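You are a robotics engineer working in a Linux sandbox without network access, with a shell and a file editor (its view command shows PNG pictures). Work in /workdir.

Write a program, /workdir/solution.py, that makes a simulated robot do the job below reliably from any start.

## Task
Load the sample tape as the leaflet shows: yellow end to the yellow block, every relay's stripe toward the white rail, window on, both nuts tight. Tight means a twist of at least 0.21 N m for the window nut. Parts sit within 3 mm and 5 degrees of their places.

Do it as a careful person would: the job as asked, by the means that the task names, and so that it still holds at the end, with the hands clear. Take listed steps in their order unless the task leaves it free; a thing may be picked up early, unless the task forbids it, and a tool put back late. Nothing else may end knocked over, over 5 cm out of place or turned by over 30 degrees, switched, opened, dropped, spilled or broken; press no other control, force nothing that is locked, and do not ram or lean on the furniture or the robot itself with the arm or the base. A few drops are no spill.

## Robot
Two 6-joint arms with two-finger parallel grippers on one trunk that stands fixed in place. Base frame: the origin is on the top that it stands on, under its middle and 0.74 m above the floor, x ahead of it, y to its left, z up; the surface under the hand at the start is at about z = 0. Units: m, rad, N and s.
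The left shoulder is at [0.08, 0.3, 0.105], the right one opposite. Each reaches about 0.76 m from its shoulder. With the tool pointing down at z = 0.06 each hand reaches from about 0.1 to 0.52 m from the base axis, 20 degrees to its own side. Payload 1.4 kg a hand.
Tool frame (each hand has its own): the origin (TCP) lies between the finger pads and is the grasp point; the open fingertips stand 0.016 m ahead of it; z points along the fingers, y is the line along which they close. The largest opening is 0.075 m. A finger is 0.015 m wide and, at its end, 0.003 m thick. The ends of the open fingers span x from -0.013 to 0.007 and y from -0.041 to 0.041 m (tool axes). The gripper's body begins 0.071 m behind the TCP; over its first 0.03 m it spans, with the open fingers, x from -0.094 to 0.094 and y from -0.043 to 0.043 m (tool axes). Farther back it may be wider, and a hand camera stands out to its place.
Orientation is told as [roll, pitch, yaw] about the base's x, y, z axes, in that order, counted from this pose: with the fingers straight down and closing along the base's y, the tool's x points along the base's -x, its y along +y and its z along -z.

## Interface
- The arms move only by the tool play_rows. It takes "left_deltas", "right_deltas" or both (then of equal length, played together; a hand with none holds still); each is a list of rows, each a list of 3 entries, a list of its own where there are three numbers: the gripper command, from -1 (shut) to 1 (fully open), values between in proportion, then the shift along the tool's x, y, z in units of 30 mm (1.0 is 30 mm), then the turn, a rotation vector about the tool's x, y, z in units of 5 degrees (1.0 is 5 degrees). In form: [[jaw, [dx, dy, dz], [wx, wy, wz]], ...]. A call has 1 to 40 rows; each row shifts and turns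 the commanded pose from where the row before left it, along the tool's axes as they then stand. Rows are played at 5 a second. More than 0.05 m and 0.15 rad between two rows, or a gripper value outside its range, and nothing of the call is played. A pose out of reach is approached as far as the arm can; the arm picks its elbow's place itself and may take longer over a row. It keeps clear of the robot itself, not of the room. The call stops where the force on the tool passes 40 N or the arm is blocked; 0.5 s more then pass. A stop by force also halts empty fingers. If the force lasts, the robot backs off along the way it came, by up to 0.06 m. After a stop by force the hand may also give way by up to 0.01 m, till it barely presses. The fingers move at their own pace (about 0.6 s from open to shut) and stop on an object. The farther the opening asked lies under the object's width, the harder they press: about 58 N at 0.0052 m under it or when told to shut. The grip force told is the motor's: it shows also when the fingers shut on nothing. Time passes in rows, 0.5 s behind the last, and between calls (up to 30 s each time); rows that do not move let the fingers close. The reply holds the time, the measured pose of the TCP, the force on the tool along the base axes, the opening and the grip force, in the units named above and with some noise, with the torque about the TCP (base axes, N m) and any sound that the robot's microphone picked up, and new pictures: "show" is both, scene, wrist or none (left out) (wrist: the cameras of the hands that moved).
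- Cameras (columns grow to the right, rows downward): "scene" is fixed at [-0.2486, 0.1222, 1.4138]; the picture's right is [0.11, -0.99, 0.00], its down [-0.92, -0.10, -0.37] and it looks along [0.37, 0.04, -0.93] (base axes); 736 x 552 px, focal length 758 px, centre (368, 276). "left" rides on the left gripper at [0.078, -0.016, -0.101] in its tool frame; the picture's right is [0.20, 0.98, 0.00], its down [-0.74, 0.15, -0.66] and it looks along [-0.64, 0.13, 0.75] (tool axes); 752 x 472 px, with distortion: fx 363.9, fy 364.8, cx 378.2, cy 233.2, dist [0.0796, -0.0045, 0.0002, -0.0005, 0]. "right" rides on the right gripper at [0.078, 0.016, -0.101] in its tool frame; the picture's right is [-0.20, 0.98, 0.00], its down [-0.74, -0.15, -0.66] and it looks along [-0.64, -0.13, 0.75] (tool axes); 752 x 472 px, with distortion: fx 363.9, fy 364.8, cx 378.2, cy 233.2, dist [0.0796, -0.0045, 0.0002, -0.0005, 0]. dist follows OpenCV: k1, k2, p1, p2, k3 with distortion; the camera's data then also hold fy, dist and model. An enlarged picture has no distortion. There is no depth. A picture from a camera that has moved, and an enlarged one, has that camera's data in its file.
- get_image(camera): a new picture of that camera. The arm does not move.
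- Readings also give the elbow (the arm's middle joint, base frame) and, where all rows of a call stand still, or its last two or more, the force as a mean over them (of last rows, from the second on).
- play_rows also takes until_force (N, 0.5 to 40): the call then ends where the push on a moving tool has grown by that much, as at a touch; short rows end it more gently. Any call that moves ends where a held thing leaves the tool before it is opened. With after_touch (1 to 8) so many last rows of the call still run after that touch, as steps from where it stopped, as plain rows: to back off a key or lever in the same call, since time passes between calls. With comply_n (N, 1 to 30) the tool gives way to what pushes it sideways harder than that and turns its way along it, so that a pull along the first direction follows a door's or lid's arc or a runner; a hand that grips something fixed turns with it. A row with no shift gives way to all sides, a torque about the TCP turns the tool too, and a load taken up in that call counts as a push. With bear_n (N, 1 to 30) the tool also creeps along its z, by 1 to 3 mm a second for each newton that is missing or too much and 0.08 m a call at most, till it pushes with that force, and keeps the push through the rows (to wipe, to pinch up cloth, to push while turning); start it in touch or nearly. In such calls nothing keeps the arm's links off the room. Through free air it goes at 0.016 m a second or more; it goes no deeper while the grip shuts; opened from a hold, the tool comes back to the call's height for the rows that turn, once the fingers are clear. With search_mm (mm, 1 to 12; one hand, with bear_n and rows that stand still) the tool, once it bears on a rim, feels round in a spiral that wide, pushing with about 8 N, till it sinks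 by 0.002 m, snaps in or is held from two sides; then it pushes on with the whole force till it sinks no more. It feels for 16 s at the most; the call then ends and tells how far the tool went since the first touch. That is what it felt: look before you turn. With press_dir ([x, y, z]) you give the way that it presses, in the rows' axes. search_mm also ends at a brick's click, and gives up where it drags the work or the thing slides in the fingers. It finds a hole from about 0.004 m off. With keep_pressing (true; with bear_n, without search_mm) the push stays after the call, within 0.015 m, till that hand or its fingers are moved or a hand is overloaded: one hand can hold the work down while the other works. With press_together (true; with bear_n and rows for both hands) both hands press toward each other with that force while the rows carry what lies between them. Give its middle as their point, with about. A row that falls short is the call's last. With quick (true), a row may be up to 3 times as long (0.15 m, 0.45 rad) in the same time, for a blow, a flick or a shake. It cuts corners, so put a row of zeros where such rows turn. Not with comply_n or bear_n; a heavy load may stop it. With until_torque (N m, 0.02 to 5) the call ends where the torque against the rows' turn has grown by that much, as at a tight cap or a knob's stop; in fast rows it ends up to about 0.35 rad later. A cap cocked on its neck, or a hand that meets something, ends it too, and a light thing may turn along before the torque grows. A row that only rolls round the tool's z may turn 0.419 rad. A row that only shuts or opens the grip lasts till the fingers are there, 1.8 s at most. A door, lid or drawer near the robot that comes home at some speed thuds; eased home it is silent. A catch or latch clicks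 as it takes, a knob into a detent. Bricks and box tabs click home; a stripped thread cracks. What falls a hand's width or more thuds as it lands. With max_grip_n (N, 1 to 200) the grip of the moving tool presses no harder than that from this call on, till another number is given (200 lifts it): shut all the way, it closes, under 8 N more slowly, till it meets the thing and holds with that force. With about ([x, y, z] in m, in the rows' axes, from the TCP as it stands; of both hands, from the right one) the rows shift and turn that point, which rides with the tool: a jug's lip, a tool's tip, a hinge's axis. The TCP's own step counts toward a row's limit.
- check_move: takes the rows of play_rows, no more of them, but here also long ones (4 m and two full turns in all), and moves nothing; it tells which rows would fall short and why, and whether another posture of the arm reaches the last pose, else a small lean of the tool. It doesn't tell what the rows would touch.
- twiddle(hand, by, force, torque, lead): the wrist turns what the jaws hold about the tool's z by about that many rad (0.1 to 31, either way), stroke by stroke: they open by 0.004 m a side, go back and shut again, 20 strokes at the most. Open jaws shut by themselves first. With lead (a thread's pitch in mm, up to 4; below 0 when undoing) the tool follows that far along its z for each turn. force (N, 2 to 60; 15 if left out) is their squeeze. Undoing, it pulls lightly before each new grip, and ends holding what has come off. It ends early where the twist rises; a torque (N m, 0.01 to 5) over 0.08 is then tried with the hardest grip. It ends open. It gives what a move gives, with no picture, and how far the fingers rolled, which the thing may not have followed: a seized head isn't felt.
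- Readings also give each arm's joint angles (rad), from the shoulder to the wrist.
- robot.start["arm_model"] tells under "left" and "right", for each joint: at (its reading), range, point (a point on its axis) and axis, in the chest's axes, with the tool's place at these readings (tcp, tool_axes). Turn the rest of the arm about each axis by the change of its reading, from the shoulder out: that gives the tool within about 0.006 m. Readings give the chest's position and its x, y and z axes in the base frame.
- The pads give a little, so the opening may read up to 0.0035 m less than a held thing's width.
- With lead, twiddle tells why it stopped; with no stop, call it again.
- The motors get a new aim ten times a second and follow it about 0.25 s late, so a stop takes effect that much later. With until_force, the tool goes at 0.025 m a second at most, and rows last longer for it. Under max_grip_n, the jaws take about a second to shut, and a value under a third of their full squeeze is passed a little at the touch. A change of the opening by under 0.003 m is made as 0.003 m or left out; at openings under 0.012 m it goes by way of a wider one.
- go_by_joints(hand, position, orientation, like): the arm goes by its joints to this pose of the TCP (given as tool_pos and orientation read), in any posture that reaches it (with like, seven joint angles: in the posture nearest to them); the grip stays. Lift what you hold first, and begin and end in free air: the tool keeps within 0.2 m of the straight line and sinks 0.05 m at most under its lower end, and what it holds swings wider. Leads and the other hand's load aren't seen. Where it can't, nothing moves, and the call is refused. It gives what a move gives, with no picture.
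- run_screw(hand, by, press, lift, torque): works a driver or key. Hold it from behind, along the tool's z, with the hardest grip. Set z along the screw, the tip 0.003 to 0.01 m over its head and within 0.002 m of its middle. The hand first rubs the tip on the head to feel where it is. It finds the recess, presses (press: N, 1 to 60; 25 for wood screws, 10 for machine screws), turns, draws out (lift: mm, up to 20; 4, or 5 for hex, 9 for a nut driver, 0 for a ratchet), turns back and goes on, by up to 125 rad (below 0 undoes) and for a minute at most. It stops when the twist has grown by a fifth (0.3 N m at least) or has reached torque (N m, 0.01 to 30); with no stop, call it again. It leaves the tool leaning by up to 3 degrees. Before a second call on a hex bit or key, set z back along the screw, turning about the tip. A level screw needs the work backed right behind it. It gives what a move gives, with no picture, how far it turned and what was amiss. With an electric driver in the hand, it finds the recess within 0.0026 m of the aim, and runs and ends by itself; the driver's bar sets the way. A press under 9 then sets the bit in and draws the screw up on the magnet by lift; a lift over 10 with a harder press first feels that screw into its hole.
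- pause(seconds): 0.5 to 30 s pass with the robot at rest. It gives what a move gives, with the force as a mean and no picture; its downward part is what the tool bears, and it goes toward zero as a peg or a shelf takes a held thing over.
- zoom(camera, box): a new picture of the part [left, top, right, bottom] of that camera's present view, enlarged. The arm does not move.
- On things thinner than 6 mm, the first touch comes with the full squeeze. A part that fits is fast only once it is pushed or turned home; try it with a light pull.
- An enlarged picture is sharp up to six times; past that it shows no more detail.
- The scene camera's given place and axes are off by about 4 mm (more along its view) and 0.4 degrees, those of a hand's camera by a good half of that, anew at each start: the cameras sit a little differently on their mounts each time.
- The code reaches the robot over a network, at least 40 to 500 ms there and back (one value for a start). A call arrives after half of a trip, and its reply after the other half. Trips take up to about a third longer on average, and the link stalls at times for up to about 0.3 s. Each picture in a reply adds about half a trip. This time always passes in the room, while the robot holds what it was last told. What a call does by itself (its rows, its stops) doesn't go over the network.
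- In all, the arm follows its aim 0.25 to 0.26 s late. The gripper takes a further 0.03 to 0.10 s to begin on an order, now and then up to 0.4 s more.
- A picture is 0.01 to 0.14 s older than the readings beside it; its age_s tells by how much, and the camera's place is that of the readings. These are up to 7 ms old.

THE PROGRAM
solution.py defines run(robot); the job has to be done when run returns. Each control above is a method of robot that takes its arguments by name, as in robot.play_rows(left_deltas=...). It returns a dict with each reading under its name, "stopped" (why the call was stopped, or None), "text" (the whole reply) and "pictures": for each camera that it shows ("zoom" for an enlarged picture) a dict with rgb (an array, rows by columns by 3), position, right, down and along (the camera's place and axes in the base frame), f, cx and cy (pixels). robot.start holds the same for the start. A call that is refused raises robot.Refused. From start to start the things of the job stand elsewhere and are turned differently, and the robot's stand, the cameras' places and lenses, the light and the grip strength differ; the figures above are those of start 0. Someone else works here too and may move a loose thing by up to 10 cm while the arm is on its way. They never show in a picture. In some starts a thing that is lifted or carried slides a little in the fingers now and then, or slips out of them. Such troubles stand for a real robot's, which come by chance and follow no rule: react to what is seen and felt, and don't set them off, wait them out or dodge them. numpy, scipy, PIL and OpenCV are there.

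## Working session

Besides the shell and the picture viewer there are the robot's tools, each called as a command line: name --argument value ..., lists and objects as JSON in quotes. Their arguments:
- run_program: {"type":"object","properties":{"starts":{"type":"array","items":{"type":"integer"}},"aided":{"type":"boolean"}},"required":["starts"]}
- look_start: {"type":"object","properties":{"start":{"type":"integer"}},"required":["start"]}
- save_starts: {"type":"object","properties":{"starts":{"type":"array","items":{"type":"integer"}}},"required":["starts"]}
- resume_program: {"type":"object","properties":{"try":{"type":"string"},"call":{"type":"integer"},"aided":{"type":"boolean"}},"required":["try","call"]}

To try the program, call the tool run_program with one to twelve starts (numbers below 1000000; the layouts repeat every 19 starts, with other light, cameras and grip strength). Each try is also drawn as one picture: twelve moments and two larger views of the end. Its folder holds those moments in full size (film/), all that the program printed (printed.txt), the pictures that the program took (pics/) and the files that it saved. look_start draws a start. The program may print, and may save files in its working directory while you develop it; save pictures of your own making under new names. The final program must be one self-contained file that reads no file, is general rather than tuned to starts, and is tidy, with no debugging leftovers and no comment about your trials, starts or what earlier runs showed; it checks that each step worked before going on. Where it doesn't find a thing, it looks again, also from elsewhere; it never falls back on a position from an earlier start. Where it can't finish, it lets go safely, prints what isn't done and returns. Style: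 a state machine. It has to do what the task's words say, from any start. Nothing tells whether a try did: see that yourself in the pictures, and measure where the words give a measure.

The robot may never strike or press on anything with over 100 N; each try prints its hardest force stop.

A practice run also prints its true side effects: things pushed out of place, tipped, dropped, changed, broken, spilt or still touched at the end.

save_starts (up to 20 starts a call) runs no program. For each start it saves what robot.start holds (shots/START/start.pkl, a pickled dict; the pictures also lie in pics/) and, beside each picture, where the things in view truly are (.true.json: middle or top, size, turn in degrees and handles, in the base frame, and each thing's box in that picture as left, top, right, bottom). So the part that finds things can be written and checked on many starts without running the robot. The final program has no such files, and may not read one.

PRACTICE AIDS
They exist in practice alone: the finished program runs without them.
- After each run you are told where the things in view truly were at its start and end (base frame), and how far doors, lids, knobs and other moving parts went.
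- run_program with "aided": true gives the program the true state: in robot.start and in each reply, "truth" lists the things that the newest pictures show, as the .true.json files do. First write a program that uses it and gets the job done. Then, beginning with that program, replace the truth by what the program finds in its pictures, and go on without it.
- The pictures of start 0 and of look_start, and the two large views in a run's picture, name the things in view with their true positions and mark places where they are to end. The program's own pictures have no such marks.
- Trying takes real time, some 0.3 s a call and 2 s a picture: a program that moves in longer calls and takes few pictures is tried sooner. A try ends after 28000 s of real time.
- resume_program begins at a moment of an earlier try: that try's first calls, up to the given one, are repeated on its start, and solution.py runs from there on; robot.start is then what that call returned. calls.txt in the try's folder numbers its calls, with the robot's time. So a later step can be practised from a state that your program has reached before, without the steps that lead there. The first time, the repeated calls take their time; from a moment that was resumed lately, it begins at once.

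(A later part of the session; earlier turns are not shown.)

```bash
cd /workdir && sed -n 1470,1940p solution.py
```

```text
                and length(other.place - thing.place) < (other.kind.size + thing.kind.size) / 2 + 0.04]

    def view(self, place, distances):
        """Brings a hand's camera to a clear view of a place, from another side than lately."""
        arms = sorted(self.arms, key=lambda arm: length(place - arm.kin.base) - 0.1 * (arm is self.arm))
        for arm in [self.arm] if self.arm.held else arms:
            arm.jaw = 0.0 if arm.held else FULL_OPENING
            q, eyes, cramped = arm.viewpoints(place, distances)
            if len(q):
                slant = np.arccos(unit(eyes - place)[:, 2])
                way = np.abs(q - arm.q).max(1)
                cost = cramped + 2 * np.abs(slant - 27 * DEG) + 0.4 * way + 4 * length(eyes - place)
                best = np.argmin(cost + sum(np.exp(-length(eyes - eye) / 0.06) for eye in self.eyes[-4:]))
                self.eyes.append(eyes[best])
                self.use(arm)
                arm.travel(q[best])
                return
        raise Trouble("there is no clear view of %s" % place.round(2))

    def view_thing(self):
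        """Brings a camera to the thing that is being dealt with; of the strip, the yellow end has to be in view."""
        thing = self.thing
        distances = (0.19, 0.23, 0.28) if thing.kind.small else (0.26, 0.33)
        self.view(carry(thing.pose, -0.05 * EX * (thing.kind is STRIP)), distances)

    def close_up(self):
        if self.arm.held:
            self.thing.pose = self.arm.pose @ self.arm.in_hand
        return self.arm.look(self.thing.place, 0.09 if self.thing.kind.small else 0.3)

    def feel(self, picture):
        """Finds how the held thing sits in the fingers, where it may have slid or swung."""
        arm, thing = self.arm, self.thing
        slack = (3 * MM, MM, 3 * MM, DEG, 3 * DEG, DEG)
        options = dict(others=self.beside(thing), lit=False, slack=slack, axes=arm.in_hand[:3, :3])
        guesses = picture.tool @ spin(EY, DEG * np.array([0, -5, 5, -11, 11, -18, 18]), PAD) @ arm.in_hand
        fit = refine(picture, thing.kind, guesses[0], 1.5, **options)
        if fit.score < 0.88 * thing.score:
            guesses = [fit.pose] + [slid(picture, thing.kind, guess, 8) for guess in guesses]
            fit = best_fit(picture, thing.kind, guesses, 3, **options)
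        if fit.score < thing.kind.belief - 0.1:
            raise Trouble("the %s is not seen in the fingers" % thing.kind.name)
        if thing.distance:
            fit.pose[:3, 3] = picture.eye + thing.distance * unit(fit.pose[:3, 3] - picture.eye)
        thing.pose, thing.score, arm.in_hand = fit.pose, fit.score, inverse(picture.tool) @ fit.pose

    def let_go(self):
        arm = self.arm
        self.thing.pose = arm.pose @ arm.in_hand
        arm.fingers(arm.opening + 0.009)
        arm.held = None
        arm.rise()

    def lift_clear(self):
        if self.arm.pose[2, 3] < 0.11:
            with suppress(Trouble):
                self.arm.rise()

    def place_jig(self, pose):
        """Moves the jig, and what is seated in it, to where it was seen."""
        self.jig.pose = pose
        for seat in self.seats:
            if seat.thing:
                seat.thing.pose = seat.poses()[0]

    def doubt_strip(self):
        """Fingers that work in the strip can drag it, so it has to be checked again."""
        strip = self.seat.base
        if self.seat.kind is RELAY and strip.done:
            strip.done, self.jig.kind = False, JIG
            self.room.things.append(strip.thing)

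    def find_jig(self):
        """Finds the jig, and the strip if a relay is to go into it, in the camera's whole view; False if it is gone."""
        picture, jig, others = self.arm.look(), self.jig, self.beside(self.jig)
        flat = shift(jig.place * [1, 1, 0]) @ spin(EZ, heading(jig.pose))
        guesses = [flat] + [slid(picture, jig.kind, flat @ spin(EZ, a * DEG), 11, others) for a in (0, -2, 2)]
        slack = (5 * MM, 5 * MM, 1.5 * MM, 0.3 * DEG, 0.3 * DEG, 2 * DEG)
        fit = best_fit(picture, jig.kind, guesses, 4, others, slack=slack)
        if fit.score > jig.kind.belief:
            self.place_jig(fit.pose)
            self.find_pockets(picture, MM)
        return fit.score > jig.kind.belief

    def find_pockets(self, picture, play):
        """Finds where the strip lies within the play that the jig gives it."""
        if self.thing.kind is RELAY:
            strip = self.seat.base
            slack = (play, play, 0.1 * MM, 0.05 * DEG, 0.05 * DEG, play / 0.15)
            fit = refine(picture, STRIP, strip.pose, 2 * play / MM, [self.thing], slack=slack)
            if fit.score > 0.3:
                strip.thing.pose = fit.pose

    def over(self, height):
        """The tool's pose that has the held thing so high over its seat."""
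        return self.seat.poses(height)[self.plan.twin] @ inverse(self.arm.in_hand)

    def deepest(self):
        """The height over its seat down to which the fingers can take the held thing."""
        heights = np.arange(self.seat.release, self.seat.entry, 0.0005)
        tips = carry(np.array([self.over(height) for height in heights])[:, None], hand_points(self.arm.opening)[0])
        return heights[self.room.gap(tips, [self.thing]).min(1) > 2 * MM].min(initial=self.seat.entry)

    def sight(self, anchor):
        """Finds the held thing and its seat in one picture; returns how high over its place its foot is at most."""
        picture = self.close_up()
        self.feel(picture)
        kind, others = self.jig.kind, self.beside(self.jig)
        slack = np.array([0.7 * MM, 0.7 * MM, 0.2 * MM, 0.06 * DEG, 0.06 * DEG, 0.2 * DEG])
        near = refine(picture, kind, anchor, 2, others, slack=slack)
        far = refine(picture, kind, slid(picture, kind, anchor, 9, others), 2, others, slack=3 * slack)
        fit = far if far.score > near.score + 0.05 else near
        self.place_jig(fit.pose)
        self.find_pockets(picture, 0.5 * MM)
        return self.seat.misfit(self.thing.pose)[1]

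    # ---- states: looking over the table

    def survey(self):
        """Sweeps each hand's camera over the table and finds the jig in the pictures."""
        jig, body, calibrated = self.jig, self.room.things[:1], self.jig in self.room.things
        self.surveys, self.pictures, self.sightings, self.thing, self.plan = self.surveys + 1, [], [], None, None
        for arm in self.arms:
            self.use(arm)
            arm.jaw = FULL_OPENING
            for sweep in SWEEPS - DEG * np.array([(self.surveys - 1) % 3 * 8, 0, 0, 0, 0, 0]):
                pictures = []
                for q in sweep:
                    arm.travel(q)
                    pictures.append(arm.look())
                if not calibrated and len(self.pictures) % SWEEPS[..., 0].size == 0:
                    arm.find_mount(pictures)
                for _, guess in hunt(pictures, jig.kind, 0, body, 1, within(AHEAD, 0.45)):
                    self.sightings += filter(None, (sighting(picture, jig.kind, guess, body) for picture in pictures))
                self.pictures += pictures
        if len(self.sightings) < 2:
            raise Trouble("the jig is not in sight")
        best = max(self.sightings, key=lambda fit: fit.score * fit.count).pose
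        self.sightings = [fit for fit in self.sightings if agree(fit.pose, best)]
        self.place_jig(shift(best[:3, 3] * [1, 1, 0]) @ spin(EZ, heading(best)))
        return State.TAKE_STOCK if calibrated else State.GAUGE

    def gauge(self):
        """Finds how far each arm's readings are off, by looking at the jig from widely different postures."""
        jig, room = self.jig, self.room
        self.recalibrate()
        room.things[1:] = [jig] + find_leaflet(self.pictures, room.things[:1])
        for arm in self.arms[::-1]:
            self.use(arm)
            q, eyes, cramped = arm.viewpoints(jig.place + 0.03 * EZ, (0.22, 0.3, 0.4))
            q, used = q[(cramped == 0) & (unit(eyes - jig.place)[:, 2] > 0.6)], [SWEEPS[0, 0]]
            wanted = len(self.sightings) + 6
            while len(self.sightings) < wanted and len(used) <= min(len(q), 10):
                novelty = np.min([length((q - other) * [1, 1, 1, 1.5, 1.5, 0.6]) for other in used], 0)
                used.append(q[np.argmax(novelty)])
                arm.travel(used[-1])
                fit = spot(arm.look(), jig, room.things[:1])
                if fit and agree(fit.pose, jig.pose):
                    self.sightings.append(fit)
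                    calibrate(self.arms, self.sightings, jig)
        self.recalibrate()
        return State.TAKE_STOCK

    def recalibrate(self):
        calibrate(self.arms, self.sightings, self.jig)
        for picture in self.pictures:
            picture.arm.register(picture)

    def take_stock(self):
        """Finds the leaflet, and as many parts of each kind as are still needed, in the pictures of the survey."""
        room, seated = self.room, [seat.thing for seat in self.seats]
        room.things[2:] = [thing for thing in room.things if thing in seated]
        room.things += find_leaflet(self.pictures, room.things[:2])
        for kind in (STRIP, WINDOW, RELAY, NUT):
            needed = sum(seat.kind is kind and not seat.thing for seat in self.seats)
            if needed:
                found = find_parts(self.pictures, kind, room, self.jig.place, WORK_RADIUS, self.surveys > 1)
                room.things += found[:needed]
        self.pictures, self.sightings = [], []
        return State.CHOOSE

    def search(self):
        """Looks round the place where a thing is missed, twice at most, and has the likeliest finds inspected."""
        thing, room, pictures = self.thing, self.room, []
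        room.things.remove(thing)
        if not self.leads and len(self.missed) < 2:
            self.missed.append(thing.place)
            for _ in range(3):
                self.view(self.missed[0], (0.3, 0.36))
                pictures.append(self.arm.look())
            found = find_parts(pictures, thing.kind, room, self.missed[0], 0.2, True)
            self.leads = [lead.pose for lead in found[:3]]
        if not self.leads:
            return State.CHOOSE
        thing.pose = self.leads.pop(0)
        room.things.append(thing)
        return State.INSPECT

    def seek_jig(self):
        """Looks round the place where the jig is missed."""
        jig, others = self.jig, [thing for thing in self.room.things if thing.kind in (BODY, LEAFLET)]
        for _ in range(4):
            self.view(jig.place + 0.03 * EZ, (0.3, 0.36))
            fit = spot(self.arm.look(), jig, others)
            if fit:
                self.place_jig(fit.pose)
                return State.BRING if self.arm.held else State.CHOOSE
        raise Trouble("the jig is not where it was")

    # ---- states: fetching a part

    def choose(self):
        """Takes up the leaflet's next step, with a part that is near the jig and has given the least trouble."""
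        if not self.due:
            return State.DONE
        self.seat = seat = self.due
        self.plan, self.missed, self.leads = None, [], []
        if seat.thing:
            self.thing = seat.thing
            return State.CHECK
        self.thing = min(self.loose(seat.kind), default=None,
                         key=lambda thing: length(thing.place - self.jig.place) + len(thing.spoiled) // 2)
        return State.INSPECT if self.thing else State.SURVEY

    def inspect(self):
        """Looks closely at a thing to find out how it lies."""
        thing = self.thing
        self.view_thing()
        fit = recognise(self.close_up(), thing, self.beside(thing))
        if fit.score < thing.kind.belief:
            self.room.blanks.append(thing.place)
            return State.SEARCH
        thing.pose, self.missed, self.leads = fit.pose, [], []
        if self.seat.holds(fit.pose) and any(apart(fit.pose, twin)[1] < 20 * DEG for twin in self.seat.poses()):
            self.seat.thing = thing
        return State.APPROACH if self.seat is self.due and not self.seat.thing else State.CHOOSE

    def approach(self):
        """Plans a grip, brings the hand before the thing and makes sure that it is still there."""
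        thing = self.thing
        for _ in range(3):
            self.plan = plan = Plan(self.arms, thing, self.seat)
            if np.isinf(plan.cost):
                raise Trouble("no hand can take the %s" % thing.kind.name)
            self.use(plan.arm)
            plan.arm.jaw = plan.width + FINGER_ROOM
            plan.arm.travel(thing.pose @ plan.grip @ BACK_OFF)
            fit = recognise(self.close_up(), thing, self.beside(thing), anew=False)
            if fit.score < thing.kind.belief:
                thing.spoiled.append(plan.choice)
                return State.INSPECT if len(thing.spoiled) % 2 else State.SEARCH
            pose = min(fit.pose @ thing.kind.twins, key=lambda twin: apart(twin, thing.pose)[1])
            distance, angle = apart(pose, thing.pose)
            thing.pose = pose
            if distance < 0.012 and angle < 17 * DEG:
                return State.GRASP
        raise Trouble("the pictures do not agree on where the %s is" % thing.kind.name)

    def grasp(self):
        """Closes the fingers on the thing, lifts it and makes sure that it came along."""
        arm, thing, kind = self.arm, self.thing, self.thing.kind
        goal = thing.pose @ self.plan.grip
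        arm.glide(goal @ shift(-0.018 * EZ))
        most = arm.push + 3 * TOUCH
        for back in (0.009, 0.003, 0, 0, 0, 0):
            arm.follow(goal @ shift(-back * EZ))
            miss = arm.miss(goal)
            if arm.push > most:
                raise Trouble("the fingers meet something at the %s" % kind.name)
            if not back and length(miss[:2]) < 1.5 * MM and -MM < miss[2] < 3.5 * MM:
                break
        arm.fingers(0.0, max_grip_n=200)
        arm.in_hand = inverse(arm.pose) @ thing.pose
        if not -0.005 < arm.opening - self.plan.width < 0.003:
            raise Trouble("the %s is not between the fingers" % kind.name)
        arm.held, arm.in_hand[1, 3], thing.score, thing.distance = thing, 0, np.inf, None
        arm.rise()
        self.feel(self.close_up())
        return State.BRING if self.plan.rest is None else State.SET_DOWN

    def set_down(self):
        """Puts the thing down on the table, to take it anew."""
        arm = self.arm
        goal = self.plan.rest @ self.plan.grip
        goal[2, 3] -= self.thing.kind.foot(goal @ arm.in_hand)
        arm.travel(LIFT @ goal)
        arm.glide(shift(0.016 * EZ) @ goal)
        arm.sink(shift(-0.005 * EZ) @ goal, arm.push + TOUCH)
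        self.let_go()
        self.thing.pose, self.plan, self.thing.spoiled = levelled(self.thing.pose), None, []
        return State.INSPECT

    # ---- states: seating a part

    def bring(self):
        """Carries the thing to the jig, and looks at that from beside the seat, where the thing does not hide it."""
        arm, across = self.arm, self.jig.pose[:3, 1]
        above = self.over(max(self.seat.entry + 0.015, 0.07 - self.thing.kind.foot(self.seat.poses()[0])))
        across = across * np.sign(across @ rotate(above, arm.mount[:3, 3]))
        views = shift(np.outer((-0.05, 0.07, -0.03, 0), across)) @ above
        views = views[np.isfinite(arm.strain(views)) & (arm.spare(views) > 0.005)]
        if not len(views):
            raise Trouble("this grip does not reach the place of %s" % self.seat.name)
        for view in views[:3]:
            arm.travel(view)
            self.feel(self.close_up())
            if self.find_jig():
                return State.INSERT
        return State.SEEK_JIG

    def insert(self):
        """Lowers the thing into its seat as far as the fingers go, rubbing it in if it catches on the rim."""
        arm, seat, thing, anchor = self.arm, self.seat, self.thing, self.jig.pose
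        for _ in range(5):
            if np.isinf(arm.strain(self.over(seat.entry))) or self.deepest() > seat.entry - 0.003:
                break
            arm.glide(self.over(seat.entry + 0.022))
            arm.glide(self.over(seat.entry + 0.012))
            most = arm.push + TOUCH
            arm.sink(self.over(seat.entry + 0.005), most + TOUCH)
            most = (most + arm.push + TOUCH) / 2
            self.sight(anchor)
            arm.sink(self.over(seat.entry + 0.0015), most, thing.kind.size)
            through = arm.work_in(self.over(max(seat.entry - 0.0065, self.deepest() + 0.0015)), most, seat.rubs)
            above = self.sight(anchor) - seat.entry
            if through and above < -0.002:
                arm.sink(self.over(self.deepest()), most)
                self.let_go()
                seat.thing, thing.pose = thing, seat.poses()[0]
                self.doubt_strip()
                return State.CHOOSE
            if thing.kind.small and not through:
                # It stands on the rim, which tells its distance from the camera better than its size in a picture does.
                sight = carry(arm.pose, arm.mount[:3, 3]) - thing.place
                thing.distance = length(sight) * (1 + (above - MM) / sight[2])
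        raise Trouble("%s does not go into its place" % seat.name)

    def check(self):
        """Looks whether the thing sits as it should; if not, it counts as loose again."""
        seat, thing = self.seat, self.seat.thing
        self.thing, kind = thing, thing.kind
        for _ in range(3):
            self.view_thing()
            if not self.find_jig():
                return State.SEEK_JIG
            picture, others = self.close_up(), self.beside(thing)
            guesses = seat.poses()[0] @ shift(np.outer(np.arange(-12, 13, 4), MM * (EZ if kind is NUT else EX)))
            fit = best_fit(picture, kind, guesses, 2.5, others, slack=[3 * MM] * 3 + [DEG, DEG, 3 * DEG])
            right_way = kind is not STRIP or yellow_ends(picture, fit.pose, others)[0] > 0.3
            if fit.score > kind.belief and seat.holds(fit.pose) and right_way:
                if kind is NUT and not (seat.tight and seat.misfit(fit.pose)[1] < 0.005):
                    return State.TIGHTEN
                if seat.whole:
                    self.jig.kind = seat.whole
                    self.room.things.remove(thing)
                seat.done = True
                return State.CHOOSE
        seat.thing, seat.tight = None, False
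        for other in self.seats:
            other.done &= other.base is not seat
        raise Trouble("%s does not sit in its place" % seat.name)

    def stroke(self, arm):
        """The tool's poses for the longest clockwise turn that an arm can give the nut."""
        arm.jaw = NUT.widths[0] + FINGER_ROOM
        poses = self.seat.poses(-0.002)[0] @ spin(EZ, np.arange(90) * -8 * DEG) @ frame(TOOL_DOWN) @ shift(-TIP[2] * EZ)
        fine = (arm.strain(poses) < 0.5) & (arm.strain(LIFT @ poses) < 0.55) & (arm.spare(poses, self.thing) > 0.003)
        return poses[max(np.split(np.arange(len(poses)), np.flatnonzero(~fine)), key=len)[1:]]

    def pull(self):
        """Turns the gripped nut in small steps till it is tight or the fingers slide round it; returns the twist."""
        arm, twists = self.arm, [0, 0]
        while len(twists) < 16 and np.mean(twists[-2:]) <= TIGHT:
            arm.play([arm.aim @ spin(EZ, 2 * DEG)])
            twists.append(arm.twist)
        return np.convolve(twists, [0.5, 0.5]).max()

    def tighten(self):
        """Turns the nut down in strokes until the twist rises, then on in small steps to its full twist."""
        strokes = [(arm, self.stroke(arm)) for arm in self.arms]
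        arm, stroke = max(strokes, key=lambda pair: len(pair[1]) + 8 * (pair[0] is self.arm))
        if len(stroke) < 6:
            raise Trouble("no hand can turn %s" % self.seat.name)
        self.use(arm)
        self.plan, aims, wide = None, arm.kin.tool(arm.joints(stroke)), arm.jaw
        arm.travel(LIFT @ stroke[0])
        snug, pulls = False, []
        for left in range(500 // len(stroke), -1, -1):
            arm.glide(stroke[0])
            arm.follow(stroke[0])
            arm.fingers(0.0, max_grip_n=200)
            if abs(arm.opening - NUT.widths[0]) > 0.005:
                raise Trouble("the nut is not between the fingers")
            if snug or not left:
                pulls.append(self.pull())
                snug = pulls[-1] > ENOUGH
            else:
                snug = not arm.play(aims, until_torque=SNUG)
            arm.fingers(wide)
            self.seat.tight = max(pulls, default=0) > ENOUGH
            if self.seat.tight and (max(pulls) > TIGHT or len(pulls) > 2):
                break
            here = np.argmin(length(arm.joints(stroke) - arm.q))
            arm.play(aims[here::-1][::2], quick=True)
        arm.rise()
        return State.CHECK

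    # ---- states: when something is amiss

    def recover(self):
        """Takes the hand out of the way, puts down what it still holds, and has the step taken up again."""
        arm = self.arm
        self.seat.mishaps += 1
        self.doubt_strip()
        if arm.held and arm.opening > self.plan.width / 2:
            return State.PUT_ASIDE
        arm.fingers(min(max(arm.jaw, arm.opening + 0.012), FULL_OPENING))
        if arm.held:
            self.thing.pose = levelled(arm.pose @ arm.in_hand)
            self.thing.pose[2, 3] -= self.thing.kind.foot(self.thing.pose)
        lost, arm.held = arm.held, None
        self.lift_clear()
        if self.plan:
            self.thing.spoiled.append(self.plan.choice)
        if lost:
            return State.SEARCH
        if self.seat.mishaps % 2 == 0:
            arm.travel(PARKED)
        return State.CHOOSE if self.thing and self.seat.mishaps % 4 else State.SURVEY

    def put_aside(self):
        """Finds a free place on the table for the held thing."""
        arm, (_, yaw, pitch) = self.arm, self.plan.choice
        self.lift_clear()
        rests = resting_poses(self.arms, self.thing)
        costs = efforts(arm, self.thing, rests)[:, yaw, pitch] + lean(rests)
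        if not np.isfinite(costs).any():
            raise Trouble("there is no room to put the %s down" % self.thing.kind.name)
        self.plan.rest = rests[np.argmin(costs)]
        return State.SET_DOWN

    def retire(self):
        """Puts down what is still held, takes the hands clear and tells what is not done."""
        arm = self.arm
        if arm.held:
            with suppress(Trouble):
                self.put_aside()
                self.set_down()
        if arm.held:   # with no free place for it, it is lowered where it is till it touches
            with suppress(Trouble):
                height = arm.held.kind.foot(arm.pose @ arm.in_hand)
                arm.glide(shift(-height * EZ) @ arm.pose, until_force=2 * TOUCH)
        with suppress(Trouble):
            arm.fingers(min(arm.opening + 0.012, FULL_OPENING))
            arm.held = None
            self.lift_clear()
            arm.travel(PARKED)
        undone = [seat.name for seat in self.seats if not seat.done]
        if undone:
            print("Not done: %s." % ", ".join(undone))
        else:
            print("The tape is loaded, the window is on and both nuts are tight.")


def run(robot):
    Job(robot).run(State.SURVEY)
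```

run_program --starts '[123,124,125,126,127,128]' --aided false

```text
start 123: the program ran to its end; ended at 1492 s after 867 calls; force stops 0; side effects: none; picture: runs/035_start123/film.png
truly, at the start (base frame, m): tape jig middle [0.219, 0.177, 0.029], turned -96.0 degrees; relay middle [0.317, 0.184, 0.009], turned 25.0 degrees; relay middle [0.383, -0.255, 0.017], turned 92.0 degrees; relay middle [0.447, -0.049, 0.008], turned 41.0 degrees; relay middle [0.262, 0.005, 0.017], turned -72.0 degrees; relay middle [0.305, -0.097, 0.017], turned -96.0 degrees; relay middle [0.305, -0.163, 0.017], turned -168.0 degrees; relay middle [0.48, -0.105, 0.009], turned -66.0 degrees; jig window middle [0.343, 0.496, 0.021], turned -91.0 degrees; window nut middle [0.349, -0.299, 0.009], turned 166.0 degrees; leaflet middle [0.55, 0.18, 0.133], turned -90.0 degrees; relay kit board middle [0.295, -0.13, 0.004], turned -90.0 degrees; window kit board middle [0.303, 0.496, 0.004], turned -91.0 degrees; anti-static t-shirt middle [0.552, 0.623, 0.044], its own corners (two of the hem, then the upper outer ends) [[0.458, 0.614, 0.004], [0.563, 0.642, 0.002], [0.471, 0.493, 0.012], [0.482, 0.682, 0.001]], the middle of its top edge [0.662, 0.59, 0.005], 12% lying open
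truly, at the end (base frame, m): tape jig middle [0.219, 0.177, 0.029], turned -96.0 degrees; carrier strip middle [0.219, 0.177, 0.027], turned -96.0 degrees; relay middle [0.229, 0.26, 0.027], turned -96.0 degrees; relay middle [0.21, 0.094, 0.027], turned -96.0 degrees; relay middle [0.221, 0.188, 0.027], turned -96.0 degrees; relay middle [0.213, 0.117, 0.027], turned -96.0 degrees; relay middle [0.226, 0.236, 0.027], turned -96.0 degrees; relay middle [0.223, 0.213, 0.027], turned -94.0 degrees; relay middle [0.219, 0.164, 0.027], turned -96.0 degrees; relay middle [0.216, 0.14, 0.027], turned -96.0 degrees; jig window middle [0.219, 0.176, 0.05], turned -96.0 degrees; window nut middle [0.232, 0.298, 0.051], turned -56.0 degrees; window nut middle [0.207, 0.055, 0.051], turned 54.0 degrees; window kit board middle [0.303, 0.496, 0.004], turned -91.0 degrees; relay kit board middle [0.295, -0.13, 0.004], turned -90.0 degrees; leaflet middle [0.55, 0.18, 0.133], turned -90.0 degrees
Trying again after this: left arm: stopped in row 4 (left hand): the held thing left the tool; the commanded pose is now the measured one
The tape is loaded, the window is on and both nuts are tight.

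start 124: the program ran to its end; ended at 1108 s after 750 calls; force stops 0; side effects: none; picture: runs/035_start124/film.png
truly, at the start (base frame, m): tape jig middle [0.262, -0.129, 0.029], turned -91.0 degrees; carrier strip middle [0.155, 0.073, 0.017], turned 171.0 degrees; relay middle [0.397, -0.266, 0.009], turned -97.0 degrees; relay middle [0.327, -0.548, 0.017], turned -135.0 degrees; relay middle [0.432, -0.336, 0.008], turned -109.0 degrees; relay middle [0.225, -0.531, 0.017], turned -4.0 degrees; relay middle [0.402, -0.133, 0.009], turned -89.0 degrees; relay middle [0.291, -0.397, 0.017], turned -94.0 degrees; relay middle [0.293, -0.463, 0.017], turned -166.0 degrees; relay middle [0.168, -0.62, 0.009], turned -78.0 degrees; jig window middle [0.388, 0.26, 0.021], turned -91.0 degrees; window nut middle [0.072, -0.588, 0.009], turned 87.0 degrees; window nut middle [0.142, -0.426, 0.01], turned -147.0 degrees; anti-static t-shirt middle [0.552, 0.323, 0.044], its own corners (two of the hem, then the upper outer ends) [[0.458, 0.314, 0.004], [0.563, 0.342, 0.002], [0.471, 0.193, 0.012], [0.482, 0.382, 0.001]], the middle of its top edge [0.662, 0.29, 0.005], 12% lying open; window kit board middle [0.304, 0.178, 0.004], turned -90.0 degrees; relay kit board middle [0.282, -0.43, 0.004], turned -88.0 degrees
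truly, at the end (base frame, m): tape jig middle [0.262, -0.129, 0.029], turned -91.0 degrees; carrier strip middle [0.261, -0.129, 0.027], turned -91.0 degrees; relay middle [0.261, -0.189, 0.027], turned -91.0 degrees; relay middle [0.261, -0.165, 0.027], turned -91.0 degrees; relay middle [0.26, -0.213, 0.027], turned -91.0 degrees; jig window middle [0.262, -0.129, 0.05], turned -90.0 degrees; window nut middle [0.26, -0.251, 0.051], turned 103.0 degrees; window nut middle [0.263, -0.007, 0.051], turned -14.0 degrees; relay kit board middle [0.282, -0.43, 0.004], turned -88.0 degrees; window kit board middle [0.304, 0.178, 0.004], turned -90.0 degrees; anti-static t-shirt middle [0.552, 0.323, 0.044], its own corners (two of the hem, then the upper outer ends) [[0.458, 0.314, 0.004], [0.563, 0.342, 0.002], [0.471, 0.193, 0.012], [0.482, 0.382, 0.001]], the middle of its top edge [0.662, 0.29, 0.005], 12% lying open; shielding bag middle [0.36, 0.67, 0.065]; leaflet middle [0.55, -0.12, 0.133], turned -90.0 degrees
truly, parts that move: heat sealer arm turns from 0 (shut) to 22 (open) degrees: -0 at the start, -0 to -0 on the way, -0 at the end
The tape is loaded, the window is on and both nuts are tight.

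start 125: the program ran to its end; ended at 1296 s after 894 calls; force stops 0; side effects: none; picture: runs/035_start125/film.png
truly, at the start (base frame, m): tape jig middle [0.298, 0.231, 0.029], turned -86.0 degrees; carrier strip middle [0.202, 0.545, 0.017], turned 166.0 degrees; relay middle [0.196, 0.347, 0.009], turned -27.0 degrees; relay middle [0.176, -0.145, 0.008], turned -8.0 degrees; relay middle [0.27, -0.032, 0.017], turned 19.0 degrees; relay middle [0.265, -0.172, 0.017], turned -8.0 degrees; relay middle [0.151, 0.135, 0.009], turned -94.0 degrees; relay middle [0.34, -0.042, 0.017], turned -98.0 degrees; relay middle [0.337, -0.108, 0.017], turned -170.0 degrees; relay middle [0.385, -0.254, 0.009], turned -32.0 degrees; jig window middle [0.39, 0.587, 0.021], turned 89.0 degrees; window nut middle [0.533, -0.05, 0.009], turned 96.0 degrees; window nut middle [0.534, -0.104, 0.009], turned 24.0 degrees; leaflet middle [0.598, 0.235, 0.133], turned -90.0 degrees; relay kit board middle [0.328, -0.075, 0.004], turned -92.0 degrees; window kit board middle [0.347, 0.555, 0.004], turned -92.0 degrees
truly, at the end (base frame, m): tape jig middle [0.298, 0.231, 0.029], turned -86.0 degrees; carrier strip middle [0.298, 0.23, 0.027], turned -86.0 degrees; relay middle [0.292, 0.313, 0.027], turned -86.0 degrees; relay middle [0.301, 0.194, 0.027], turned -86.0 degrees; relay middle [0.295, 0.266, 0.027], turned -86.0 degrees; relay middle [0.303, 0.17, 0.027], turned -87.0 degrees; relay middle [0.294, 0.29, 0.027], turned -86.0 degrees; relay middle [0.297, 0.242, 0.027], turned -85.0 degrees; relay middle [0.299, 0.218, 0.027], turned -88.0 degrees; relay middle [0.304, 0.146, 0.027], turned -86.0 degrees; jig window middle [0.298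, 0.23, 0.05], turned 94.0 degrees; window nut middle [0.306, 0.109, 0.051], turned 74.0 degrees; window kit board middle [0.347, 0.555, 0.004], turned -92.0 degrees; leaflet middle [0.598, 0.235, 0.133], turned -90.0 degrees; relay kit board middle [0.328, -0.075, 0.004], turned -92.0 degrees
Trying again after this: right arm: out of reach
The tape is loaded, the window is on and both nuts are tight.

start 126: the program ran to its end; ended at 1277 s after 771 calls; force stops 0; side effects: none; picture: runs/035_start126/film.png
truly, at the start (base frame, m): tape jig middle [0.319, 0.144, 0.029], turned -91.0 degrees; carrier strip middle [0.239, 0.466, 0.019], turned -13.0 degrees; relay middle [0.199, 0.018, 0.009], turned 146.0 degrees; relay middle [0.238, -0.133, 0.017], turned -53.0 degrees; relay middle [0.412, -0.315, 0.017], turned -164.0 degrees; relay middle [0.285, -0.279, 0.017], turned -6.0 degrees; relay middle [0.421, 0.016, 0.009], turned 169.0 degrees; relay middle [0.355, -0.213, 0.017], turned -168.0 degrees; relay middle [0.623, -0.185, 0.009], turned 149.0 degrees; jig window middle [0.434, 0.331, 0.021], turned -85.0 degrees; window nut middle [0.532, -0.169, 0.009], turned -69.0 degrees; window nut middle [0.178, -0.149, 0.009], turned -4.0 degrees; relay kit board middle [0.345, -0.18, 0.004], turned -90.0 degrees; window kit board middle [0.346, 0.448, 0.004], turned -90.0 degrees; leaflet middle [0.598, 0.165, 0.133], turned -87.0 degrees; anti-static t-shirt middle [0.602, 0.573, 0.044], its own corners (two of the hem, then the upper outer ends) [[0.508, 0.564, 0.004], [0.613, 0.592, 0.002], [0.521, 0.443, 0.012], [0.532, 0.632, 0.001]], the middle of its top edge [0.712, 0.54, 0.005], 12% lying open
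truly, at the end (base frame, m): tape jig middle [0.319, 0.144, 0.029], turned -91.0 degrees; carrier strip middle [0.319, 0.144, 0.027], turned -91.0 degrees; relay middle [0.32, 0.203, 0.027], turned -90.0 degrees; relay middle [0.319, 0.156, 0.027], turned -92.0 degrees; relay middle [0.318, 0.059, 0.027], turned -92.0 degrees; relay middle [0.321, 0.228, 0.027], turned -90.0 degrees; relay middle [0.319, 0.179, 0.027], turned -91.0 degrees; relay middle [0.317, 0.083, 0.027], turned -90.0 degrees; jig window middle [0.32, 0.143, 0.05], turned -91.0 degrees; window nut middle [0.317, 0.022, 0.051], turned -55.0 degrees; window nut middle [0.321, 0.266, 0.051], turned -136.0 degrees; window kit board middle [0.346, 0.448, 0.004], turned -90.0 degrees; relay kit board middle [0.345, -0.18, 0.004], turned -90.0 degrees; leaflet middle [0.598, 0.165, 0.133], turned -87.0 degrees; anti-static t-shirt middle [0.602, 0.573, 0.044], its own corners (two of the hem, then the upper outer ends) [[0.508, 0.564, 0.004], [0.613, 0.592, 0.002], [0.521, 0.443, 0.012], [0.532, 0.632, 0.001]], the middle of its top edge [0.712, 0.54, 0.005], 12% lying open
The tape is loaded, the window is on and both nuts are tight.

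start 127: the program ran to its end; ended at 1340 s after 906 calls; force stops 0; side effects: none; picture: runs/035_start127/film.png
truly, at the start (base frame, m): tape jig middle [0.253, 0.227, 0.029], turned -79.0 degrees; carrier strip middle [0.206, 0.492, 0.019], turned 174.0 degrees; relay middle [0.385, 0.114, 0.009], turned -62.0 degrees; relay middle [0.465, 0.04, 0.017], turned -22.0 degrees; relay middle [0.537, -0.189, 0.009], turned -94.0 degrees; relay middle [0.285, -0.179, 0.017], turned -6.0 degrees; relay middle [0.099, 0.072, 0.009], turned 83.0 degrees; relay middle [0.355, -0.047, 0.017], turned -96.0 degrees; relay middle [0.355, -0.113, 0.017], turned -168.0 degrees; relay middle [0.528, -0.065, 0.009], turned -26.0 degrees; jig window middle [0.282, 0.564, 0.021], turned -12.0 degrees; window nut middle [0.382, -0.188, 0.017], turned -54.0 degrees; window nut middle [0.256, -0.07, 0.017], turned 115.0 degrees; leaflet middle [0.604, 0.261, 0.133], turned -91.0 degrees; relay kit board middle [0.345, -0.08, 0.004], turned -90.0 degrees; window kit board middle [0.339, 0.552, 0.004], turned -98.0 degrees
truly, at the end (base frame, m): tape jig middle [0.253, 0.226, 0.029], turned -79.0 degrees; carrier strip middle [0.253, 0.226, 0.027], turned -79.0 degrees; relay middle [0.236, 0.309, 0.027], turned -79.0 degrees; relay middle [0.246, 0.261, 0.027], turned -79.0 degrees; relay middle [0.269, 0.144, 0.027], turned -80.0 degrees; relay middle [0.265, 0.168, 0.027], turned -79.0 degrees; relay middle [0.241, 0.286, 0.027], turned -79.0 degrees; relay middle [0.25, 0.238, 0.027], turned -77.0 degrees; relay middle [0.256, 0.214, 0.027], turned -79.0 degrees; relay middle [0.26, 0.191, 0.027], turned -77.0 degrees; jig window middle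 [0.253, 0.226, 0.05], turned -79.0 degrees; window nut middle [0.277, 0.107, 0.051], turned -27.0 degrees; window kit board middle [0.339, 0.552, 0.004], turned -98.0 degrees; leaflet middle [0.604, 0.261, 0.133], turned -91.0 degrees; relay kit board middle [0.345, -0.08, 0.004], turned -90.0 degrees
Trying again after this: left arm: out of reach
Trying again after this: relay 3 does not go into its place
Trying again after this: the relay is not between the fingers
Trying again after this: relay 8 does not go into its place
The tape is loaded, the window is on and both nuts are tight.

start 128: the program ran to its end; ended at 1301 s after 797 calls; force stops 0; side effects: none; picture: runs/035_start128/film.png
truly, at the start (base frame, m): tape jig middle [0.292, 0.14, 0.029], turned -86.0 degrees; carrier strip middle [0.281, 0.497, 0.019], turned 98.0 degrees; relay middle [0.271, -0.046, 0.017], turned 169.0 degrees; relay middle [0.405, -0.34, 0.009], turned -71.0 degrees; relay middle [0.412, -0.173, 0.017], turned -96.0 degrees; relay middle [0.285, -0.279, 0.017], turned -6.0 degrees; relay middle [0.174, 0.052, 0.009], turned 68.0 degrees; relay middle [0.355, -0.213, 0.017], turned -168.0 degrees; relay middle [0.312, -0.422, 0.009], turned -105.0 degrees; jig window middle [0.385, 0.44, 0.021], turned -90.0 degrees; window nut middle [0.549, -0.269, 0.009], turned 11.0 degrees; window nut middle [0.472, -0.159, 0.017], turned -5.0 degrees; relay kit board middle [0.345, -0.18, 0.004], turned -90.0 degrees; window kit board middle [0.345, 0.44, 0.004], turned -90.0 degrees; leaflet middle [0.609, 0.169, 0.133], turned -92.0 degrees; issue board middle [0.35, -0.29, -0.206], turned -90.0 degrees
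truly, at the end (base frame, m): tape jig middle [0.292, 0.14, 0.029], turned -86.0 degrees; carrier strip middle [0.291, 0.14, 0.027], turned -86.0 degrees; relay middle [0.295, 0.081, 0.027], turned -86.0 degrees; relay middle [0.294, 0.104, 0.027], turned -88.0 degrees; relay middle [0.293, 0.128, 0.027], turned -83.0 degrees; relay middle [0.297, 0.057, 0.027], turned -86.0 degrees; jig window middle [0.292, 0.141, 0.05], turned -87.0 degrees; window nut middle [0.3, 0.018, 0.051], turned 60.0 degrees; window nut middle [0.284, 0.262, 0.051], turned 104.0 degrees; window kit board middle [0.345, 0.44, 0.004], turned -90.0 degrees; relay kit board middle [0.345, -0.18, 0.004], turned -90.0 degrees; leaflet middle [0.609, 0.169, 0.133], turned -92.0 degrees; anti-static t-shirt middle [0.602, 0.573, 0.044], its own corners (two of the hem, then the upper outer ends) [[0.508, 0.564, 0.004], [0.613, 0.592, 0.002], [0.521, 0.443, 0.012], [0.532, 0.632, 0.001]], the middle of its top edge [0.712, 0.54, 0.005], 12% lying open
Trying again after this: the nut is not between the fingers
The tape is loaded, the window is on and both nuts are tight.
```

```bash
cd /workdir && cat tmp/eight.py; echo ------; cat tmp/ends.py; python3 tmp/eight.py 035_start124 035_start126 035_start128 && cp tmp/a.png tmp/b.png; python3 tmp/ends.py 035_start125 035_start127 035_start128; ls runs/035_start124 runs/035_start124/film
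```

```text
"""python eight.py RUN_START... : the two late pictures that show the most relays in a row (a.png)"""
import cv2,glob,sys,numpy as np
ims=[]
for a in sys.argv[1:]:
    d=glob.glob('/workdir/runs/%03d_start%s'%(int(a.split('_')[0]),a.split('_')[1]))[0]
    fs=sorted(glob.glob(d+'/pics/*_zoom.png'),key=lambda f:int(f.split('/')[-1].split('_')[0]))[-60:]
    sc=[]
    for k,f in enumerate(fs):
        im=cv2.imread(f); h=cv2.cvtColor(cv2.GaussianBlur(im,(0,0),1),cv2.COLOR_BGR2HSV)
        m=((h[...,0]>4)&(h[...,0]<20)&(h[...,1]>90)&(h[...,2]>70)).astype(np.uint8)
        n,_,st,c=cv2.connectedComponentsWithStats(cv2.morphologyEx(m,cv2.MORPH_CLOSE,np.ones((3,3))))
        ok=(st[1:,4]>120)&(st[1:,4]<6000); sc.append((min(ok.sum(),8)+np.median(st[1:,4][ok])/1e4+k/200 if ok.any() else 0,f,c[1:][ok]))
    for s,f,c in sorted(sc,key=lambda x:-x[0])[:2]:
        im=(255*(cv2.imread(f)/255.)**.75).astype(np.uint8); cv2.putText(im,a+' '+f.split('/')[-1][:4],(5,25),0,.8,(0,0,255),2); ims.append(cv2.resize(im,(640,402),interpolation=cv2.INTER_AREA))
cv2.imwrite('/workdir/tmp/a.png',np.vstack([np.hstack(ims[k:k+2]) for k in range(0,len(ims),2)]))
------
"""python ends.py RUN_START... : the program's pictures after each nut's tightening (a.png)"""
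import cv2,glob,sys,numpy as np
rows=[]
for a in sys.argv[1:]:
    d=glob.glob('/workdir/runs/%03d_start%s'%(int(a.split('_')[0]),a.split('_')[1]))[0]
    fs=sorted(glob.glob(d+'/pics/*_zoom.png'),key=lambda f:int(f.split('/')[-1].split('_')[0]))
    calls=[l.split()[-1] for l in open(d+'/calls.txt') if l.strip()]
    z=0; streak=0; marks=[]
    for c in calls:
        if c=='zoom':
            if streak>=22: marks.append(z)
            z+=1; streak=0
        else: streak+=1
    pick=[k for m in marks[-2:] for k in (m,m+1)]
    ims=[cv2.resize(cv2.imread(fs[min(k,len(fs)-1)]),(376,236),interpolation=cv2.INTER_AREA) for k in pick]
    while len(ims)<4: ims.append(np.zeros((236,376,3),np.uint8))
    cv2.putText(ims[0],a,(5,20),0,.7,(0,0,255),2); rows.append(np.hstack(ims))
cv2.imwrite('/workdir/tmp/a.png',np.vstack(rows))
runs/035_start124:
calls.txt
film
film.png
pics
printed.txt
solution.py

runs/035_start124/film:
00_0s.png
01_45s.png
02_72s.png
03_124s.png
04_217s.png
05_269s.png
06_374s.png
07_461s.png
08_632s.png
09_868s.png
10_962s.png
11_1108s.pngTraceback (most recent call last):
  File "/workdir/tmp/eight.py", line 5, in <module>
    d=glob.glob('/workdir/runs/%03d_start%s'%(int(a.split('_')[0]),a.split('_')[1]))[0]
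      ~~~~~~~~~~~~~~~~~~~~~~~~~~~~~~~~~~~~~~~~~~~~~~~~~~~~~~~~~~~~~~~~~~~~~~~~~~~~~~^^^
IndexError: list index out of range
Traceback (most recent call last):
  File "/workdir/tmp/ends.py", line 5, in <module>
    d=glob.glob('/workdir/runs/%03d_start%s'%(int(a.split('_')[0]),a.split('_')[1]))[0]
      ~~~~~~~~~~~~~~~~~~~~~~~~~~~~~~~~~~~~~~~~~~~~~~~~~~~~~~~~~~~~~~~~~~~~~~~~~~~~~~^^^
IndexError: list index out of range
```

```bash
cd /workdir && python3 tmp/eight.py 35_124 35_126 35_128 && cp tmp/a.png tmp/b.png; python3 tmp/ends.py 35_125 35_127 35_128; ls -la tmp/a.png tmp/b.png
```

```text
-rw-r--r-- 1 agent agent 1547824 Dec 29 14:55 tmp/a.png
-rw-r--r-- 1 agent agent 2067871 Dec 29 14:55 tmp/b.png
```

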